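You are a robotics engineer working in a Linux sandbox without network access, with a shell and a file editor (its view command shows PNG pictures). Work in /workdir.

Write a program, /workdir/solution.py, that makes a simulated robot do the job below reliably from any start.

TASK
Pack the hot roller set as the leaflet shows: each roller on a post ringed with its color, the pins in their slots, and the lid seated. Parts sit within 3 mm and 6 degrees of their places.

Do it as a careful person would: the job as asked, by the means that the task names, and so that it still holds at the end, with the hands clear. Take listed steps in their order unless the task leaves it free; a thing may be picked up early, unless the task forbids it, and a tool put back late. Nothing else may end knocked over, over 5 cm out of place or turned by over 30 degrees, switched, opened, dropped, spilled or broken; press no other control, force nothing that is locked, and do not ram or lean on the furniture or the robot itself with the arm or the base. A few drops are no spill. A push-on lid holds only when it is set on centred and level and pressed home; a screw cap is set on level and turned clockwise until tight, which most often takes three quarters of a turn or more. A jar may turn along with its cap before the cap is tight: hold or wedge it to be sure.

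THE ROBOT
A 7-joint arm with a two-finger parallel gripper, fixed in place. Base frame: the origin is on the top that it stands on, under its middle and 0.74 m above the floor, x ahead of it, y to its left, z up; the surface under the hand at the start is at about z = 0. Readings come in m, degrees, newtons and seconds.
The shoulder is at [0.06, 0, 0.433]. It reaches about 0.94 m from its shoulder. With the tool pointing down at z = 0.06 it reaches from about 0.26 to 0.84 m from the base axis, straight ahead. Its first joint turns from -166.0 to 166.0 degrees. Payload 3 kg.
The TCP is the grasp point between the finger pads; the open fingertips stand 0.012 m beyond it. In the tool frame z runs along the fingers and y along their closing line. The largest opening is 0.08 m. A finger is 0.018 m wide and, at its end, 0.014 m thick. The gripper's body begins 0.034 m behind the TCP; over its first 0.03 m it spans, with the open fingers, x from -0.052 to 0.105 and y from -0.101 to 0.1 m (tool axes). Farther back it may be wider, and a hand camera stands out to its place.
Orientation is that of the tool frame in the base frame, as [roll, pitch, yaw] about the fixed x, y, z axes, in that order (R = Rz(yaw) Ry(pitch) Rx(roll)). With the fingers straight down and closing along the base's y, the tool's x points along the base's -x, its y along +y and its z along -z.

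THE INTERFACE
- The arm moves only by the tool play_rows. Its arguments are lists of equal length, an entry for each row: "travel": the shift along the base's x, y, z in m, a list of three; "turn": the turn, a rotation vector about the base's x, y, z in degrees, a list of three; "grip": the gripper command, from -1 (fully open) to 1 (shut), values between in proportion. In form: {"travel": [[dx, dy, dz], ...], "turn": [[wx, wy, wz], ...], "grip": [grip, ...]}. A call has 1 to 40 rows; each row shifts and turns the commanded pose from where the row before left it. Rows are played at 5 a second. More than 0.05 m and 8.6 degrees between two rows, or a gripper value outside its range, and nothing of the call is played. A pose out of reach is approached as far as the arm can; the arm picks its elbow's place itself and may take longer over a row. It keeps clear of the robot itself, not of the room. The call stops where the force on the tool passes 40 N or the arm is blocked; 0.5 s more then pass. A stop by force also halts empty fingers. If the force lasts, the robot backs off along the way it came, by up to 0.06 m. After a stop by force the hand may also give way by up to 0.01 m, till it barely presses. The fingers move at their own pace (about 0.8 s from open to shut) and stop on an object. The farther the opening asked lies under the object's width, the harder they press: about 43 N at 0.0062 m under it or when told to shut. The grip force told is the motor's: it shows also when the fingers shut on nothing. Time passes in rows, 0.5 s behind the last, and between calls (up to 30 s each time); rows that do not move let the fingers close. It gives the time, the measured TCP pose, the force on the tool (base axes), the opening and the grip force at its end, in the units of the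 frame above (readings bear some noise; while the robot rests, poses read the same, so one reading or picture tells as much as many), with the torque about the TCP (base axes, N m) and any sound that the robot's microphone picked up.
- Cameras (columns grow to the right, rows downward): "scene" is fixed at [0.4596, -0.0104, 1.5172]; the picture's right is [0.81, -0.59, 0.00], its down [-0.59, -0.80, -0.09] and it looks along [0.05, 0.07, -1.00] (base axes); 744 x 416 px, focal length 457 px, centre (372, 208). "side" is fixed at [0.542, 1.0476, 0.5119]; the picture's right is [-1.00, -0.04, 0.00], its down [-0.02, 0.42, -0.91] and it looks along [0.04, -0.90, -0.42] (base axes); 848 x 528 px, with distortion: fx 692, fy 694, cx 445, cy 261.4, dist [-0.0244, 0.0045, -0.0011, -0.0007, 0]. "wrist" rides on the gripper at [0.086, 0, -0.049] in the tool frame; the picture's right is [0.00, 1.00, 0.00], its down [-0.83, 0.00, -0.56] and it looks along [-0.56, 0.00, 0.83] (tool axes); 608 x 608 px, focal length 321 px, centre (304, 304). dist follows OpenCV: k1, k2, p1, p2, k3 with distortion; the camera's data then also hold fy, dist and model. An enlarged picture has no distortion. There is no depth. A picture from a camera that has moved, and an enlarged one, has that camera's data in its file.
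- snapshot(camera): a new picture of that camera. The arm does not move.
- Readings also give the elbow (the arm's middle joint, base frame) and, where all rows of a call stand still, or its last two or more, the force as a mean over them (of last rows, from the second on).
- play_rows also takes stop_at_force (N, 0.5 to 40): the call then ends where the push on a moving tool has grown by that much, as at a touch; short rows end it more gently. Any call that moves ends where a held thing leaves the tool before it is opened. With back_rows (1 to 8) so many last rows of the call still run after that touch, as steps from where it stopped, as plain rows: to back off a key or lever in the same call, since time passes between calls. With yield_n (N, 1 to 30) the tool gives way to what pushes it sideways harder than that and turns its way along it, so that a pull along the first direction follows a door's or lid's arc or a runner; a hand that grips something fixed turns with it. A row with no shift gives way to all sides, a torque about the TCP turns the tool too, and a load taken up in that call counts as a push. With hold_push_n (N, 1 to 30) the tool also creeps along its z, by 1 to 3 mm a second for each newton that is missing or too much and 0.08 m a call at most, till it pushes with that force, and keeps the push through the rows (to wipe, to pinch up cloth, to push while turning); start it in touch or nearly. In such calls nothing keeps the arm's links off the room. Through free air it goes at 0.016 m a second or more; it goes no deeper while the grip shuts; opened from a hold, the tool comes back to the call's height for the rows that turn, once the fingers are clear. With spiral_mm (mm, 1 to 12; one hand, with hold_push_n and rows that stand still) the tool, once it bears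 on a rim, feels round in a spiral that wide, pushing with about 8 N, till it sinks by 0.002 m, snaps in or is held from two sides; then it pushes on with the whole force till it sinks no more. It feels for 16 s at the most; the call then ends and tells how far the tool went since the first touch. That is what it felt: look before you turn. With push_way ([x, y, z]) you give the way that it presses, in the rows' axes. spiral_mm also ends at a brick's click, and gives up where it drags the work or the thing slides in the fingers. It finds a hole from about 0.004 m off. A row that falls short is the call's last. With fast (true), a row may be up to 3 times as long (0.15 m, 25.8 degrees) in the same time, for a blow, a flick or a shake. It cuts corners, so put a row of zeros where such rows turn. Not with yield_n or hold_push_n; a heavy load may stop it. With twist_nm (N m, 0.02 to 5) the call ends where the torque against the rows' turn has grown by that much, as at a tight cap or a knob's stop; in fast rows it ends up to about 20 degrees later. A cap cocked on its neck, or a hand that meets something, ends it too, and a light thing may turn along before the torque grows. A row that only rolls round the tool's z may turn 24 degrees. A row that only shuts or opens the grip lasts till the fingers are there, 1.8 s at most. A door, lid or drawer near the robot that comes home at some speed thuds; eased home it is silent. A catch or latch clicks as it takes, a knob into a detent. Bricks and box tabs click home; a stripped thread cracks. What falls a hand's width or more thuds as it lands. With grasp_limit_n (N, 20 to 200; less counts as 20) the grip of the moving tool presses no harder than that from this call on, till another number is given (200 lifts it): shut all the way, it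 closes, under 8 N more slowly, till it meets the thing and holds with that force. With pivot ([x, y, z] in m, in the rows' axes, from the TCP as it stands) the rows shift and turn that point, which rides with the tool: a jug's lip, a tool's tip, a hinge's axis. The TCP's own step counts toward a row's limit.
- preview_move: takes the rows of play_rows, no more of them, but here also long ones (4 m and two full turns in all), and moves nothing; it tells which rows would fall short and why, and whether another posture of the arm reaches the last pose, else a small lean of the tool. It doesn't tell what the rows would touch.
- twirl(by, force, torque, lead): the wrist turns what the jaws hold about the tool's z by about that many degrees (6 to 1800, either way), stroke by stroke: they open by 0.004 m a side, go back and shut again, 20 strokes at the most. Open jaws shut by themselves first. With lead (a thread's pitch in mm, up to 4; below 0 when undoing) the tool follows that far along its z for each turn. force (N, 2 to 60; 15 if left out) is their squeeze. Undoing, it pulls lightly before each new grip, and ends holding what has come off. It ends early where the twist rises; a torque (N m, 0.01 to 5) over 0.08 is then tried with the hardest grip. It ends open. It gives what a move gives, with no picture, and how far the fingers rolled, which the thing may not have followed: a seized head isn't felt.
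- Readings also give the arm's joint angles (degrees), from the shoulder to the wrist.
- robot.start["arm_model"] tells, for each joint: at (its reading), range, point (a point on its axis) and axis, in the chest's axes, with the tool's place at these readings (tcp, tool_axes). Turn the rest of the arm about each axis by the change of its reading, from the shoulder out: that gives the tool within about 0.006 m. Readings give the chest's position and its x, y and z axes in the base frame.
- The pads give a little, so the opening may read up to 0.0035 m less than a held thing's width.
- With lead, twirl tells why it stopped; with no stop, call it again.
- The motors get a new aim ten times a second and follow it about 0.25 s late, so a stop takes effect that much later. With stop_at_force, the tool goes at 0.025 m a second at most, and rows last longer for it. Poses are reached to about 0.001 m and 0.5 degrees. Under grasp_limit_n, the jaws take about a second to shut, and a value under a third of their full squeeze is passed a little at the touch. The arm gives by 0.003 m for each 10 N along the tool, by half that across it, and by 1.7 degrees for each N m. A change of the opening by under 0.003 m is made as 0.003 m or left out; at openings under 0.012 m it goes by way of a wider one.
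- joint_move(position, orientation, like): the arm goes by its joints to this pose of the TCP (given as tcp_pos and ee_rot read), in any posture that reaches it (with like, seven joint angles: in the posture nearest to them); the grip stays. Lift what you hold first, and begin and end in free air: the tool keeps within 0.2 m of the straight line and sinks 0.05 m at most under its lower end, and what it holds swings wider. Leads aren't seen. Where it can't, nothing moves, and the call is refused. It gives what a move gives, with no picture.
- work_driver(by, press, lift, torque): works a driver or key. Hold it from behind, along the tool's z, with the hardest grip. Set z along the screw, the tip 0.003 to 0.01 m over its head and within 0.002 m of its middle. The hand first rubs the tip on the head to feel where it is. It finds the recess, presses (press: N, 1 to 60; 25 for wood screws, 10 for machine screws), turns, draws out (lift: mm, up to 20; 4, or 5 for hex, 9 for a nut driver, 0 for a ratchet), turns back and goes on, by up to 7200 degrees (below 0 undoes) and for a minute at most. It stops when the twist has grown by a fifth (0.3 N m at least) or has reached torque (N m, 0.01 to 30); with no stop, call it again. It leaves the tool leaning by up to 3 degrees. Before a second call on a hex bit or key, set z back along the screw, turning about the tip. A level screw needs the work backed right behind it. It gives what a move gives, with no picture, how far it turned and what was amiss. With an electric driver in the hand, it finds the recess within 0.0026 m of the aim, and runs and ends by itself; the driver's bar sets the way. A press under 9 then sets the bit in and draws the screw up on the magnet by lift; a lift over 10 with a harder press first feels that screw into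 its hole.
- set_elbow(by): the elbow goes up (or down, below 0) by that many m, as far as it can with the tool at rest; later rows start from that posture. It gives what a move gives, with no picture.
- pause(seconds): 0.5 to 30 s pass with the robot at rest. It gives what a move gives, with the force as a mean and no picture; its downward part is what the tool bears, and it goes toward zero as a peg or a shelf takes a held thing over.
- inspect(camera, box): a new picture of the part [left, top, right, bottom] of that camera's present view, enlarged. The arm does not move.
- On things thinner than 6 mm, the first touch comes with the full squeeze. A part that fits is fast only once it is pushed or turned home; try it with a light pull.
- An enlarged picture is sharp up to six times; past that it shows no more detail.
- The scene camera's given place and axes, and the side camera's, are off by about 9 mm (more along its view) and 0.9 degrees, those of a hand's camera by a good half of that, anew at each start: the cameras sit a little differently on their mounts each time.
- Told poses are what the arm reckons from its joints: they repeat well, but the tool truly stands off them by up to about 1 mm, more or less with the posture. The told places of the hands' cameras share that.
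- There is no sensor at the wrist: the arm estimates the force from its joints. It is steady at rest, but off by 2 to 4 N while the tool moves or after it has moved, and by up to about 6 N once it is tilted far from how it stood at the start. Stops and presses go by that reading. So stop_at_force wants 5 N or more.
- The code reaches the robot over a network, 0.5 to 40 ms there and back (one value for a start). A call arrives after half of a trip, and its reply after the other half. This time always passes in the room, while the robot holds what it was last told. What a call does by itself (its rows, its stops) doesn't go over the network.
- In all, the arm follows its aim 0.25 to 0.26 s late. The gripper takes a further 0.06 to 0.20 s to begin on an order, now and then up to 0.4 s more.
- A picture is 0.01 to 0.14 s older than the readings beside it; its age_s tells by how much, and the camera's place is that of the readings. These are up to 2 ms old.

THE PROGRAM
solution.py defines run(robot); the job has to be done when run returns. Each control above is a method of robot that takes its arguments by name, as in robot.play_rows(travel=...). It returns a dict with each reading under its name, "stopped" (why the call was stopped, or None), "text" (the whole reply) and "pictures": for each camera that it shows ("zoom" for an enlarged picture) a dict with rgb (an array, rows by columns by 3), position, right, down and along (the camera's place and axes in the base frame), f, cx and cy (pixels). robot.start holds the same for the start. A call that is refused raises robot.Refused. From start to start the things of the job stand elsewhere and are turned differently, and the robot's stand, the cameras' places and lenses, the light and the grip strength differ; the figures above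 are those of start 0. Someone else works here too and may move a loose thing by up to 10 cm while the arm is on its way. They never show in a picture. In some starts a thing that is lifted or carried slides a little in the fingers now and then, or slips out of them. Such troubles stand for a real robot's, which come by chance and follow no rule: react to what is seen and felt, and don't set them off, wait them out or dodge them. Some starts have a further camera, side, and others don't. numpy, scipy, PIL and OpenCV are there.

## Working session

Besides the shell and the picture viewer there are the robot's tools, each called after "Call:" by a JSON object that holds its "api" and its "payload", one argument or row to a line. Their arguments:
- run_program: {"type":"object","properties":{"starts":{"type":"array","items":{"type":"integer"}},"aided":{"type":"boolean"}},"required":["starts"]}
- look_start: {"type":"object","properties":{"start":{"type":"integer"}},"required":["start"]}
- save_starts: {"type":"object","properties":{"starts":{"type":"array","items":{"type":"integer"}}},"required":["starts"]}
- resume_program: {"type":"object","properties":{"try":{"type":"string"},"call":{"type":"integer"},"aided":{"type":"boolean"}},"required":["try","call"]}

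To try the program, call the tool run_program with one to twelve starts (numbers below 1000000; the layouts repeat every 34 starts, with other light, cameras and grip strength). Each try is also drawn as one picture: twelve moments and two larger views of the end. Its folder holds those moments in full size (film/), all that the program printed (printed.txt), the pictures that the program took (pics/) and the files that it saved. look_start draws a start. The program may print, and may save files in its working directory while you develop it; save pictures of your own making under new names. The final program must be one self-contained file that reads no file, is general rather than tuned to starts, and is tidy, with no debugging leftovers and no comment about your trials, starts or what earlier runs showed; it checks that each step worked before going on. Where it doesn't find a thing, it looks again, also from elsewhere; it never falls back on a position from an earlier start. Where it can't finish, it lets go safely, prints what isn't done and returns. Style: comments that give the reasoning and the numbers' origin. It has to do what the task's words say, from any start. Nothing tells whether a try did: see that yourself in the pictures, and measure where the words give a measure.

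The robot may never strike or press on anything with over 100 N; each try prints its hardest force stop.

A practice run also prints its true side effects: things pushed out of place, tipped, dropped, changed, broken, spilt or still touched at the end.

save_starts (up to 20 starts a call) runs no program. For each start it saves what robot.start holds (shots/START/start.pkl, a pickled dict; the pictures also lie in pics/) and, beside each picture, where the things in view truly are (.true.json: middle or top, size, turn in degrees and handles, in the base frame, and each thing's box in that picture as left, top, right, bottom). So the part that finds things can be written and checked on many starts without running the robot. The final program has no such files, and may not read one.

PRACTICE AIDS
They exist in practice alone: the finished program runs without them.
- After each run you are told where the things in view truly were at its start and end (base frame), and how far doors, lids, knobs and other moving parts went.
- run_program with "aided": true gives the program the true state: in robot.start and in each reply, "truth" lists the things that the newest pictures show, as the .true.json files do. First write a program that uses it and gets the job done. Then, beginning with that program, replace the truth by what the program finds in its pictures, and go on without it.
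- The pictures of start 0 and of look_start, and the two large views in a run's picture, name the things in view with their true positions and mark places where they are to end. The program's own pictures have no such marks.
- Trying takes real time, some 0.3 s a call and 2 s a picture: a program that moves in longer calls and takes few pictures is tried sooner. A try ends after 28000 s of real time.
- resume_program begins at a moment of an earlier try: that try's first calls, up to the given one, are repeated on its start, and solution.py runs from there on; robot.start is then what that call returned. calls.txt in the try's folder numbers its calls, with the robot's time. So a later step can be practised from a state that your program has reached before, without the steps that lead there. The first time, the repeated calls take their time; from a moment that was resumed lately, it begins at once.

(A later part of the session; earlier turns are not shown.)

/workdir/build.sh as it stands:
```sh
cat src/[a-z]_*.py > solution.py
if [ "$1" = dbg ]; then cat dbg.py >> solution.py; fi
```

```bash
cd /workdir; cp solution.py /tmp/dbg023.py; sh build.sh; cp solution.py good_023.py; N=10 W=150 python3 rep.py 023
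```

```text
== runs/023_start103 DONE previews failed 0 cpu 49 sim 494
   [28] joints [-11.5, -12.4, 78.8, 155.4, 25.2, 29.8, 68.5]
   [38] joints [-26.6, 29.3, 98.0, 157.7, -51.4, 38.6, -144.0]
[40 p11 t42] straighten [-54.5, 10.4, 131.4, 161.0, -17.9, 26.9, -167.2]
   [42] joints [-57.7, 17.2, 139.4, 141.0, -14.1, 52.9, 10.6]
   [43] joints [78.3, -13.0, 2.4, 141.1, 0.5, 52.0, -0.1]
== runs/023_start104 DONE previews failed 0 cpu 49 sim 483
== runs/023_start108 DONE previews failed 0 cpu 56 sim 520
   pin m11.7 z0.062 [0. 0.] w0.006 s0.0080 pick r0.50 [-10.   0.] place r0.28 [80.  0.] drop 0.014 seat 13
[251 p43 t364] straighten [37.7, -5.1, 63.7, 169.5, 18.4, 21.4, -94.2]
   [255] joints [95.2, -13.0, 1.5, 141.2, 0.7, 51.8, -0.8]
   lid m11.2 z0.100 [  0. -20.] w0.016 s0.0080 pick r0.82 [ 21. -20.] place r0.33 [101. -20.] drop 0.000 seat 14
   [359] joints [-39.4, 34.5, 93.1, 163.9, -32.3, 33.6, -89.8]
   [362] joints [-56.2, 11.4, 123.4, 164.9, 19.2, 29.4, -125.9]
   [363] joints [-50.0, -20.5, 128.6, 156.3, 71.5, 38.2, -165.0]
   [364] joints [-50.0, -20.5, 128.5, 156.3, 71.4, 38.2, -164.8]
   [365] joints [-50.2, -20.5, 128.7, 156.3, 72.1, 38.1, -165.5]
   [366] joints [-48.4, 10.3, 116.0, 164.4, 21.1, 28.7, -127.8]
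   [369] joints [-71.9, 31.9, 142.4, 166.4, -28.4, 43.6, 20.5]
   [372] joints [-84.7, 28.4, 157.4, 167.3, -16.8, 40.7, 12.2]
== runs/023_start113 DONE previews failed 0 cpu 68 sim 612
   large m15.2 z0.050 [0. 0.] w0.033 s0.0080 pick r0.57 [21.  0.] place r0.33 [100.   0.] drop 0.000 seat 6
[176 p30 t246] PRINT Setback: the fingers did not get hold of the large roller.
[247 p41 t343] plan pin m2.3 z0.062 [ 0. 10.] w0.006 s0.0080 pick r0.26 [-64.  10.] place r0.28 [-52.  10.] drop 0.000 seat None
   pin m12.4 z0.062 [ 0. 10.] w0.006 s0.0080 pick r0.26 [-51.  10.] place r0.34 [108.  10.] drop 0.014 seat 9
[336 p53 t484] move short 13.3 guarded 10 F [1.6, 1.0, 1.4] STOP
[339 p53 t488] move short 13.4 guarded 10 F [1.2, 3.0, 1.7] STOP
[342 p53 t491] move short 13.1 guarded 10 F [-1.5, 1.9, -1.5] STOP
[346 p53 t495] move short 13.4 guarded 10 F [-0.1, 0.1, 2.2] STOP
[348 p53 t499] PRINT Setback: the fingers did not get hold of the pin.
   pin m14.3 z0.062 [0. 0.] w0.006 s0.0080 pick r0.28 [-57.   0.] place r0.34 [108.   0.] drop 0.014 seat 9
   [387] joints [-8.0, -34.6, -99.8, 160.6, -72.0, 36.0, -59.7]
   [390] joints [14.7, -7.7, -113.9, 165.5, -32.1, 13.3, -86.0]
   [391] joints [37.3, -23.0, -144.0, 156.8, -71.7, 14.3, -55.6]
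== runs/023_start114 DONE previews failed 0 cpu 49 sim 465
== runs/023_start115 DONE previews failed 0 cpu 51 sim 541
   [27] joints [-43.4, -13.7, 114.3, 144.4, 24.0, 32.2, 70.0]
   [30] joints [-56.2, -16.7, 143.2, 141.7, 22.6, 26.6, -16.0]
   [33] joints [-65.7, -14.7, 143.3, 144.5, 21.4, 25.1, -102.5]
   [36] joints [-58.2, -0.2, 142.1, 152.3, 0.5, 27.4, -180.3]
   [39] joints [-35.3, 31.7, 141.5, 149.9, -19.6, 65.5, 16.6]
[41 p12 t49] straighten [-54.4, 26.6, 159.8, 150.5, -9.1, 62.9, 7.6]
   [43] joints [-34.6, 16.9, 140.7, 140.9, -13.8, 53.2, 10.5]
   [44] joints [101.6, -13.0, 3.5, 141.1, 0.7, 52.0, -0.4]
== runs/023_start117 DONE previews failed 0 cpu 47 sim 490
   pin m15.5 z0.062 [0. 0.] w0.006 s0.0080 pick r0.72 [34.  0.] place r0.40 [53.  0.] drop 0.014 seat 11
[280 p46 t383] move short 11.2 guarded 10 F [0.3, -0.6, -1.2] STOP
[283 p46 t386] move short 11.8 guarded 10 F [0.9, -0.3, -0.5] STOP
== runs/023_start119 DONE previews failed 0 cpu 57 sim 581
   lid m6.6 z0.100 [ 90. -30.] w0.068 s0.0080 pick r0.86 [-16. -30.] place r0.39 [ 23. -30.] drop 0.000 seat 14
[364 p59 t490] move short 24.2 guarded 10 F [0.2, 0.9, -3.1] time_s: 489.5 | tcp_pos: [0.3857, 0.2082, 0.1606] | ee_rot: [179.8, 29.9, -123.8] | wrist
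[371 p60 t496] move short 28.4 guarded 10 F [-0.1, 1.3, -2.8] time_s: 496.4 | tcp_pos: [0.3859, 0.21, 0.1648] | ee_rot: [-179.9, 30.2, -123.8] | wrist
[377 p61 t502] move short 25.8 guarded 10 F [0.8, 2.4, -3.7] time_s: 502.4 | tcp_pos: [0.3847, 0.2055, 0.1622] | ee_rot: [-179.7, 29.8, -123.7] | wris
[384 p62 t509] move short 28.6 guarded 10 F [-0.6, 1.6, -4.3] time_s: 509.2 | tcp_pos: [0.3838, 0.2095, 0.165] | ee_rot: [179.7, 30.1, -123.9] | wrist
[390 p63 t515] move short 21.8 guarded 10 F [-0.5, 1.3, -3.1] time_s: 515.2 | tcp_pos: [0.3877, 0.2076, 0.1582] | ee_rot: [179.7, 29.9, -123.9] | wris
[397 p64 t522] move short 23.9 guarded 10 F [-0.2, 1.0, -3.3] time_s: 522.0 | tcp_pos: [0.3877, 0.2117, 0.1603] | ee_rot: [180.0, 29.6, -123.6] | wris
[403 p65 t528] move short 27.0 guarded 10 F [0.0, 1.1, -3.0] time_s: 528.0 | tcp_pos: [0.383, 0.2052, 0.1634] | ee_rot: [179.8, 29.7, -124.3] | wrist_
[404 p65 t529] PRINT Setback: the lid does not go into its place.
[410 p65 t541] seek lid missing 1 near [0.851 0.344 0.092]
== runs/023_start122 DONE previews failed 0 cpu 53 sim 484
== runs/023_start123 DONE previews failed 0 cpu 47 sim 476
   lid m4.8 z0.100 [ 90. -40.] w0.068 s0.0080 pick r0.86 [ 33. -40.] place r0.48 [ 31. -40.] drop 0.000 seat 14
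   [366] joints [-93.3, 17.0, 114.3, 148.2, -23.7, 41.5, 17.6]
   [369] joints [-104.4, 12.2, 125.9, 148.6, -15.5, 39.7, 11.6]
== runs/023_start128 DONE previews failed 0 cpu 66 sim 562
   large m13.9 z0.050 [ 0. 10.] w0.033 s0.0080 pick r0.41 [24. 10.] place r0.27 [17. 10.] drop 0.000 seat 4
[140 p26 t188] straighten [23.9, -3.1, -63.8, 172.3, -19.3, 19.4, -2.2]
   [143] joints [-34.5, -13.0, -1.4, 141.2, -0.7, 51.8, 0.5]
[238 p40 t315] plan pin m2.4 z0.062 [ 0. 10.] w0.006 s0.0080 pick r0.26 [-53.  10.] place r0.26 [-62.  10.] drop 0.000 seat None
   pin m9.0 z0.062 [ 0. 30.] w0.006 s0.0080 pick r0.22 [-55.  30.] place r0.39 [44. 30.] drop 0.014 seat 9
[306 p49 t422] move short 14.3 guarded 10 F [0.0, 0.2, 1.1] STOP
[309 p49 t425] move short 14.7 guarded 10 F [1.5, -0.1, 1.0] STOP
[312 p49 t428] move short 14.5 guarded 10 F [-0.4, 2.3, 0.2] STOP
[316 p49 t432] move short 15.2 guarded 10 F [-0.5, 0.1, 0.5] STOP
[318 p49 t435] PRINT Setback: the fingers did not get hold of the pin.
== runs/023_start130 DONE previews failed 0 cpu 53 sim 503
   lid m15.1 z0.098 [0. 0.] w0.016 s0.0080 pick r0.77 [-55.   0.] place r0.37 [31.  0.] drop 0.000 seat 14
   true in hand [-2.8  0.2  1. ] tilt 0 gap 0.0160
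```

```bash
cd /workdir && ls && wc -l src/*.py solution.py && cat build.sh
```

```text
ba.py
ba2.py
ba3.py
build.sh
chk.py
dbg.py
ed.py
exp1.py
geo.py
good_023.py
kin.py
ld.py
leaf.pkl
lib0.py
mkres.py
mont.py
o1.txt
o2.txt
pics
plain.py
plantest.py
pt.sh
rep.py
runs
shots
solution.py
src
src_v1
start0
summ.py
t1.py
t10.py
t11.py
t12.py
t13.py
t14.py
t15.py
t16.py
t17.py
t18.py
t2.py
t3.py
t4.py
t5.py
t6.py
t7.py
t8.py
t9.py
t9b.py
   209 src/a_geometry.py
   468 src/b_vision.py
   230 src/c_world.py
   221 src/d_motion.py
   336 src/e_plan.py
   478 src/f_job.py
  1942 solution.py
  3884 total
cat src/[a-z]_*.py > solution.py
if [ "$1" = dbg ]; then cat dbg.py >> solution.py; fi
```

```bash
cd /workdir && cat src/a_geometry.py src/d_motion.py
```

```text
"""Packs the hot roller set in the leaflet's order: jumbo, large and small rollers, pins, lid.

Everything is found with the wrist camera. A sweep over the table gives the layout; the heater,
whose shape is known, then serves to calibrate the camera's mount. Each part is looked at again
just before it is gripped, and its seat just before it is lowered. It goes down under a force
limit and is checked in a last picture. A part that gets away is sought, measured from several
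sides and taken up as it lies. Lengths are in m, angles in degrees, poses are 4 x 4 matrices.
"""
import contextlib
import itertools
from dataclasses import dataclass

import cv2
import numpy as np
from scipy.ndimage import gaussian_filter, gaussian_filter1d
from scipy.optimize import least_squares
from scipy.spatial.distance import cdist
from scipy.spatial.transform import Rotation

# ---------------------------------------------------------------------------------------------
# The kit, as measured in close pictures from several sides. A thing's origin is the middle of
# its foot, with z up and x along its longer side.

ROLLER_RADIUS = {'jumbo': 0.020, 'large': 0.0165, 'small': 0.013}
ROLLER_HEIGHT = 0.062
DOT_RADIUS = 0.0035                          # the white dot on a roller's closed end

PIN_HEIGHT = 0.062
PIN_HEAD = ((-0.0115, 0.0115), (-0.003, 0.003), (0.046, 0.062))     # x, y and z spans
PIN_LEGS = (-0.01, 0.01)                     # x of its two wires
PIN_LEAN = 0.0045                            # a slot's play lets the head lean so far either way
PIN_IN_RACK = 0.004                          # height of a pin's tips while it stands in the rack
RACK = ((-0.02, 0.02), (-0.077, 0.077), (0.0, 0.03))
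RACK_SLOTS = 0.03 * np.arange(-2, 3)         # along its y

LID = ((-0.146, 0.146), (-0.0728, 0.0728), (0.0, 0.0805))
LID_HANDLE = ((-0.0343, 0.0343), (-0.0075, 0.0075), (0.082, 0.1003))

HEATER_BASE = ((-0.155, 0.155), (-0.08, 0.08), (0.0, 0.039))        # the lid rests on this
DECK = ((-0.141, 0.141), (-0.068, 0.068), (0.039, 0.046))         # and fits round this
PIN_BLOCK = ((0.0954, 0.1316), (-0.0582, 0.0582), (0.046, 0.072))
POST_TOP = 0.092
POST_TIP_RADIUS = {'jumbo': 0.0066, 'large': 0.0046, 'small': 0.0026}
# Where the parts' origins belong, in the heater's frame and in the leaflet's order.
SEATS = ([('jumbo', (-0.1098 + 0.0551 * i, 0.0321, 0.046)) for i in range(4)]
         + [('large', (-0.1138 + 0.047 * i, -0.035, 0.046)) for i in range(3)]
         + [('small', (0.0244 + 0.041 * i, -0.035, 0.046)) for i in range(2)]
         + [('pin', (0.1135, 0.024 * i, 0.049)) for i in range(-2, 3)]
         + [('lid', (0.0, 0.0, 0.039))])
KINDS = list(dict.fromkeys(kind for kind, _ in SEATS))

# An A3 sheet that leans back by 30 degrees; its x points from its foot to its back.
LEAFLET_WIDTH, LEAFLET_HEIGHT, LEAFLET_LEAN = 0.42, 0.265, np.tan(np.radians(30))

# Hue span and least saturation of each paint, once the robot's white fingers are made neutral.
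PAINT = {'jumbo': (262, 295, 0.25), 'lid': (295, 322, 0.25), 'large': (322, 360, 0.25),
         'small': (165, 195, 0.45), 'pin': (42, 62, 0.65)}
# Sums of red, green and blue that fall off at the edge of a paint, whatever lies behind it.
CONTRAST = {'jumbo': (0.4, -1, 0.6), 'lid': (0.6, -1, 0.4), 'large': (1, -0.9, -0.1),
            'small': (-1, 0.55, 0.45), 'pin': (0.5, 0.5, -1), 'paper': (1, 0, -0.7),
            'bright': (0.33, 0.33, 0.33), 'dark': (-0.33, -0.33, -0.33)}

# ---------------------------------------------------------------------------------------------
# The robot, from its data sheet, its arm model and pictures of it. The hand's frame is the
# tool's, turned so that z points up the fingers and x the way the camera looks.

TOOL_TO_HAND = np.diag([-1.0, 1.0, -1.0])
CAMERA = (-0.086, 0.0, 0.049)
SHOULDER = np.array([0.06, 0.0, 0.433])
WRIST_HEIGHT, WRIST_OFFSET = 0.207, 0.088    # from the TCP to joint 6: up the hand, then across
UPPER_ARM, FOREARM = 0.3266, 0.3928
LINK_RADIUS, FOREARM_BEND = 0.065, 0.06      # the forearm meets the wrist from its left side
MAX_GAP = 0.08
PLATE = ((-0.20, 0.16), (-0.14, 0.23), (0.07, 0.10))                # the arm is bolted to this
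FINGER = (((-0.009, 0.009), (0.0, 0.014), (-0.012, 0.006)),         # y counts from the pad
          ((-0.010, 0.010), (0.0, 0.017), (0.006, 0.010)),
          ((-0.010, 0.010), (0.0, 0.0215), (0.010, 0.016)),
          ((-0.011, 0.011), (0.0, 0.027), (0.016, 0.034)))
HAND_BODY = (((-0.024, 0.024), (-0.102, 0.102), (0.034, 0.05)),
             ((-0.032, 0.032), (-0.102, 0.102), (0.05, 0.107)),
             ((0.0, 0.052), (-0.016, 0.016), (0.04, 0.085)),        # connector
             ((-0.114, -0.075), (-0.015, 0.015), (0.046, 0.085)),   # camera
             ((-0.10, 0.0), (-0.012, 0.012), (0.065, 0.10)),        # its bracket
             ((-0.05, 0.05), (-0.09, 0.09), (0.107, 0.15)),
             ((-0.05, 0.05), (-0.05, 0.05), (0.15, 0.28)))


# ---------------------------------------------------------------------------------------------
# Geometry

def pose(position=(0, 0, 0), yaw=0.0, tilt=0.0, roll=0.0):
    frame = np.eye(4)
    frame[:3, :3] = Rotation.from_euler('ZYX', [yaw, tilt, roll], degrees=True).as_matrix()
    frame[:3, 3] = position
    return frame


def nudge(change):
    """The pose for a shift and a rotation vector (radians), six numbers in all."""
    frame = np.eye(4)
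    frame[:3, :3] = cv2.Rodrigues(np.array(change[3:], float))[0]
    frame[:3, 3] = change[:3]
    return frame


def apply(frame, points):
    return np.asarray(points, float) @ frame[:3, :3].T + frame[:3, 3]


def local(frame, points):
    return (np.asarray(points, float) - frame[:3, 3]) @ frame[:3, :3]


def raised(frame, height):
    return pose((0, 0, height)) @ frame


def swivelled(frame, angle):
    """Turned about the vertical through its origin."""
    return pose(frame[:3, 3], angle) @ pose(-frame[:3, 3]) @ frame


def angles(frame):
    """Yaw, tilt and roll, as pose() takes them."""
    return Rotation.from_matrix(frame[:3, :3]).as_euler('ZYX', degrees=True)


def apart(a, b):
    """Distance between two poses, seen from above."""
    return np.linalg.norm(a[:2, 3] - b[:2, 3])


def turned(a, b):
    """The angle between two poses' attitudes."""
    return np.degrees(Rotation.from_matrix(a[:3, :3].T @ b[:3, :3]).magnitude())


def polar(point):
    """Distance from the arm's base axis, and bearing."""
    x, y = point[0] - SHOULDER[0], point[1] - SHOULDER[1]
    return np.hypot(x, y), np.degrees(np.arctan2(y, x))


def cartesian(radius, bearing, z):
    turn = np.radians(bearing)
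    return np.array([SHOULDER[0] + radius * np.cos(turn), SHOULDER[1] + radius * np.sin(turn), z])


def lattice(xs, ys, zs):
    return np.stack(np.meshgrid(xs, ys, zs, indexing='ij'), -1).reshape(-1, 3).astype(float)


def corners(box):
    return lattice(*box)


def box_surface(box, step):
    points = lattice(*[np.linspace(lo, hi, int((hi - lo) / step) + 2) for lo, hi in box])
    low, high = np.array(box).T
    return points[((points == low) | (points == high)).any(1)]


def circle(radius, z, count=24):
    turn = np.linspace(0, 2 * np.pi, count, endpoint=False)
    return np.c_[radius * np.cos(turn), radius * np.sin(turn), np.full(count, z)]


def box_distance(boxes, points):
    """Distance of each point from the nearest box; below zero inside it."""
    boxes = np.asarray(boxes).reshape(-1, 3, 2)
    out = np.abs(points[:, None] - boxes.mean(2)) - np.ptp(boxes, axis=2) / 2
    return (np.linalg.norm(np.maximum(out, 0), axis=2) + np.minimum(out.max(2), 0)).min(1)


def finger_boxes(gap):
    return [(x, sorted(side * (gap / 2 + np.array(y))), z)
            for x, y, z in FINGER for side in (-1, 1)]


def leaflet_points(across, heights):
    points = lattice([0], across, heights)
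    points[:, 0] = points[:, 2] * LEAFLET_LEAN
    return points


def body(kind):
    """Points whose convex hull is the painted body of a part (box edges are rounded by 2 mm)."""
    if kind in ROLLER_RADIUS:
        return np.vstack([circle(ROLLER_RADIUS[kind], z) for z in (0, ROLLER_HEIGHT)])
    box = np.array(PIN_HEAD if kind == 'pin' else LID_HANDLE)
    ball = lattice([-1, 0, 1], [-1, 0, 1], [-1, 0, 1])
    ball = 0.002 * ball / np.maximum(np.linalg.norm(ball, axis=1), 1)[:, None]
    return (corners(box + (0.002, -0.002))[:, None] + ball).reshape(-1, 3)


def standing(kind):
    """A part's pose as it stands at the origin: on the table or, for a pin, in the rack."""
    return pose((0, 0, PIN_IN_RACK if kind == 'pin' else 0))


def lying(kind):
    """The pose of a roller or pin that lies on the table at the origin, its top toward +x."""
    return pose((-ROLLER_HEIGHT / 2, 0, ROLLER_RADIUS.get(kind, PIN_HEAD[1][1])), 0, 90) @ pose(yaw=90)


def middle(kind, frame):
    return apply(frame, body(kind).mean(0))


# ---------------------------------------------------------------------------------------------
# Where the hand can go

HOVER = 0.06             # above a grip: the camera sees the part there, clear of the fingertips
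CRUISE = 0.12            # nothing loose is higher than 0.111, so hand and load travel above this
INNER = 0.33             # at this radius the hand can turn freely beside the arm's foot
WRIST_TURN = (-105, 195)                     # hand's yaw less its bearing: joint 7, with a margin
TOUCH = 10               # N: well over the force reading's drift of 2 to 4 N


def wrist_turn(hand):
    """The hand's yaw less its bearing, counted without a jump inside the range of joint 7."""
    return (angles(hand)[0] - polar(hand[:3, 3])[1] + 135) % 360 - 135


def backed_off(hand, distance):
    """As nearly straight above as the hand can go while its pads stay in their planes."""
    up = (0, 0, 1) - hand[2, 1] * hand[:3, 1]
    return pose(distance * up / np.linalg.norm(up)) @ hand


def arm_line(hand):
    """Joint 7, joint 6, the forearm's end and the raised elbow; None if out of reach."""
    up = hand[:3, 2]
    top = hand[:3, 3] + WRIST_HEIGHT * up
    across = (SHOULDER - top) - (SHOULDER - top) @ up * up
    across /= np.linalg.norm(across) + 1e-9
    wrist = top + WRIST_OFFSET * across
    span = np.linalg.norm(wrist - SHOULDER)
    turn = (np.degrees(np.arctan2(across @ hand[:3, 1], -across @ hand[:3, 0])) + 135) % 360 - 135
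    # Joint 4 folds the arm to a span of 0.2125; asked for less, the arm turns its wrist over.
    if not (0.215 < span < UPPER_ARM + FOREARM - 0.0015 and WRIST_TURN[0] <= turn <= WRIST_TURN[1]):
        return None
    line = (wrist - SHOULDER) / span
    along = (UPPER_ARM ** 2 - FOREARM ** 2 + span ** 2) / (2 * span)
    rise = np.array([0, 0, 1]) - line[2] * line
    rise *= np.sqrt(UPPER_ARM ** 2 - along ** 2) / np.linalg.norm(rise)
    return top, wrist, wrist + FOREARM_BEND * np.cross(across, up), SHOULDER + along * line + rise


class Bulk:
    """The room that the hand takes up at some opening, and its load if it has one."""

    def __init__(self, gap, kind=None, held=None):
        self.groups = [(np.eye(4), np.array(finger_boxes(gap) + list(HAND_BODY), float))]
        if held is not None:
            points = solid(kind)
            self.groups.append((held, np.stack([points.min(0), points.max(0)], 1)[None]))

    def lowest(self, hand):
        return min((apply(hand @ frame, boxes.mean(2))[:, 2]
                    - np.ptp(boxes, axis=2) / 2 @ np.abs((hand @ frame)[2, :3])).min()
                   for frame, boxes in self.groups)

    def lifted(self, hand, floor):
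        """The pose straight above at which nothing hangs lower than floor."""
        return raised(hand, max(0, floor - self.lowest(hand)))

    def distance(self, hand, points):
        """From the nearest of these points, up to 0.03."""
        room = 0.03
        for frame, boxes in self.groups:
            spots = local(hand @ frame, points)
            near = (spots > boxes[..., 0].min(0) - room) & (spots < boxes[..., 1].max(0) + room)
            room = box_distance(boxes, spots[near.all(1)]).min(initial=room)
        return room

    def clearance(self, hand, obstacles):
        """The least room round hand, load and forearm, up to 0.03; -1 if out of reach."""
        line = arm_line(hand)
        if line is None:
            return -1.0
        lowest = self.lowest(hand)
        room = min(lowest, self.distance(hand, obstacles[obstacles[:, 2] > lowest - 0.03]))
        links = np.vstack([np.linspace(*line[:2], 3), np.linspace(*line[2:], 10)])
        underside = links[:, 2].min() - LINK_RADIUS
        high = obstacles[obstacles[:, 2] > underside - 0.03]
        high = high[polar(high.T)[0] > 0.2]  # the arm keeps its links clear of its own foot
        return min(room, underside, cdist(links, high).min(initial=1) - LINK_RADIUS)


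def leg(start, goal):
    """Poses from start to goal, a row apart, on a straight line that bends round the arm's foot.

    A straight line between two places on the table can't meet a wall, as an arc could.
    """
    def coordinates(hand):
        return np.array([*polar(hand[:3, 3]), hand[2, 3], wrist_turn(hand), *angles(hand)[1:]])

    first, last = coordinates(start), coordinates(goal)
    share = np.linspace(0, 1, 200)
    radius, bearing, z, turn, tilt, roll = (first + np.outer(share, last - first)).T
    sweep = np.radians(np.clip(abs(last[1] - first[1]), 0.01, 170))
    chord = first[0] * last[0] * np.sin(sweep) / (first[0] * np.sin(share * sweep)
                                                  + last[0] * np.sin((1 - share) * sweep))
    radius = np.maximum(chord, np.interp(share, (0, 1), np.minimum((first[0], last[0]), INNER)))
    places = cartesian(radius, bearing, z).T
    turns = np.c_[bearing + turn, tilt, roll]
    # A row may be 0.05 m and 8.6 degrees long; these steps stay well under that.
    effort = np.maximum(np.linalg.norm(np.diff(places, axis=0), axis=1) / 0.035,
                        np.abs(np.diff(turns, axis=0)).sum(1) / 7.5) + 1e-9
    effort = np.append(0, np.cumsum(effort))
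    stations = np.linspace(0, effort[-1], int(effort[-1]) + 2)[1:]
    rows = np.stack([np.interp(stations, effort, column) for column in np.c_[places, turns].T], 1)
    return [pose(row[:3], *row[3:]) for row in rows]


def routes(start, goal, bulk, obstacles):
    """Ways from start to goal with room for the hand and its load, the most direct first.

    Each rises straight up, crosses over at some height and radius, and comes straight down.
    """
    def crossing(hand, height, outer, upright):
        via = bulk.lifted(pose(hand[:3, 3], angles(hand)[0]) if upright else hand, height)
        radius, bearing = polar(via[:3, 3])
        via[:3, 3] = cartesian(np.clip(radius, INNER * (outer < 1), outer), bearing, via[2, 3])
        return via

    def risen(hand, floor):                  # beside its foot the arm can't fold far enough
        tops = (bulk.lifted(hand, level) for level in np.linspace(floor, 0, 13))
        return next((top for top in tops if arm_line(top) is not None), hand)

    def through(*stops):
        return [hand for a, b in zip(stops, stops[1:]) if not np.allclose(a, b, atol=1e-5)
                for hand in leg(a, b)]

    if apart(start, goal) < 0.02 and turned(start, goal) < 12:
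        yield leg(start, goal)
    # A steep hand may have no room to rise, or have to right itself on the way.
    for floor, upright in itertools.product((CRUISE, 0), (False, True)):
        first, last = risen(start, floor), risen(goal, floor)
        ends = min(bulk.clearance(hand, obstacles) for hand in (first, last))
        needed = np.clip(ends - 0.003, -0.002, 0.012)
        for rise, outer in itertools.product((0.015, 0.06, 0.11, 0.17), (1, 0.65, 0.5, INNER)):
            across = through(first, crossing(start, CRUISE + rise, outer, upright),
                             crossing(goal, CRUISE + rise, outer, upright), last)
            if all(bulk.clearance(hand, obstacles) >= needed for hand in across):
                yield through(start, first) + across + through(last, goal) + [goal]


class Setback(Exception):
    """A step went wrong in a way that another look and another try may mend."""


class Arm:
    """The robot's controls, in poses of the hand."""

    SQUEEZE = 30         # N: firm for parts of a few grams, and shuts the jaws gently

    def __init__(self, robot):
        self.robot, self.reading = robot, robot.start
        self.grip = 1 - 2 * min(self.gap / MAX_GAP, 1)
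        self.wary = False                    # after a bump: every move is slow and ends at a touch

    @property
    def hand(self):
        frame = pose(self.reading['tcp_pos'], *self.reading['ee_rot'][::-1])
        frame[:3, :3] = frame[:3, :3] @ TOOL_TO_HAND
        return frame

    @property
    def gap(self):
        return self.reading['finger_gap']

    def rows(self, path):
        steps = list(zip([self.hand] + path, path))
        turns = Rotation.from_matrix([b[:3, :3] @ a[:3, :3].T for a, b in steps])
        return {'travel': [(b[:3, 3] - a[:3, 3]).tolist() for a, b in steps],
                'turn': turns.as_rotvec(degrees=True).tolist(), 'grip': [self.grip] * len(steps)}

    def can_follow(self, path):
        outline = path[::-1][::len(path) // 39 + 1][::-1]
        try:
            return 'would fall short' not in self.robot.preview_move(**self.rows(outline))
        except self.robot.Refused:           # longer than a preview may be
            return False

    def follow(self, path, force=None):
        """Plays a path, and a row at rest so that the readings settle; gives why it stopped.

        With a force to stop at, the arm goes slowly.
        """
        limit = {'stop_at_force': force or 2 * TOUCH} if force or self.wary else {}
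        rows = self.rows(path + path[-1:])
        for first in range(0, len(path) + 1, 40):
            piece = {name: values[first:first + 40] for name, values in rows.items()}
            self.reading = self.robot.play_rows(**piece, **limit)
            if self.reading['stopped']:
                return self.reading['stopped']
        return None

    def move(self, goal, force=None):
        return self.follow(leg(self.hand, goal), force)

    def set_gap(self, gap):
        self.grip = 1 - 2 * min(gap / MAX_GAP, 1)
        self.reading = self.robot.play_rows(travel=[[0, 0, 0]], turn=[[0, 0, 0]], grip=[self.grip],
                                            grasp_limit_n=self.SQUEEZE)

    def wait(self, seconds):
        self.reading = self.robot.pause(seconds=seconds)

    @property
    def twisted(self):
        """Rows let the joints drift: joint 3 swings the elbow out, joint 5 turns the wrist over."""
        return (np.abs(self.reading['joint angles'])[[2, 4]] > (60, 90)).any()

    def untwist(self, bearing):
        """Goes by the joints to where the elbow is up and the wrist straight, as the model has it."""
        self.reading = self.robot.joint_move(
            position=cartesian(0.45, bearing, 0.38).tolist(), orientation=[180, 0, bearing - 180],
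            like=[bearing, -12, 0, 140, 0, 52, 0])

    def raise_elbow(self):
        """The elbow sags sideways on long swings; the reach is reckoned with it up."""
        line = arm_line(self.hand)
        sag = 0 if line is None else float(line[-1][2] - self.reading['elbow'][2])
        if sag > 0.012:
            self.reading = self.robot.set_elbow(by=sag)
```

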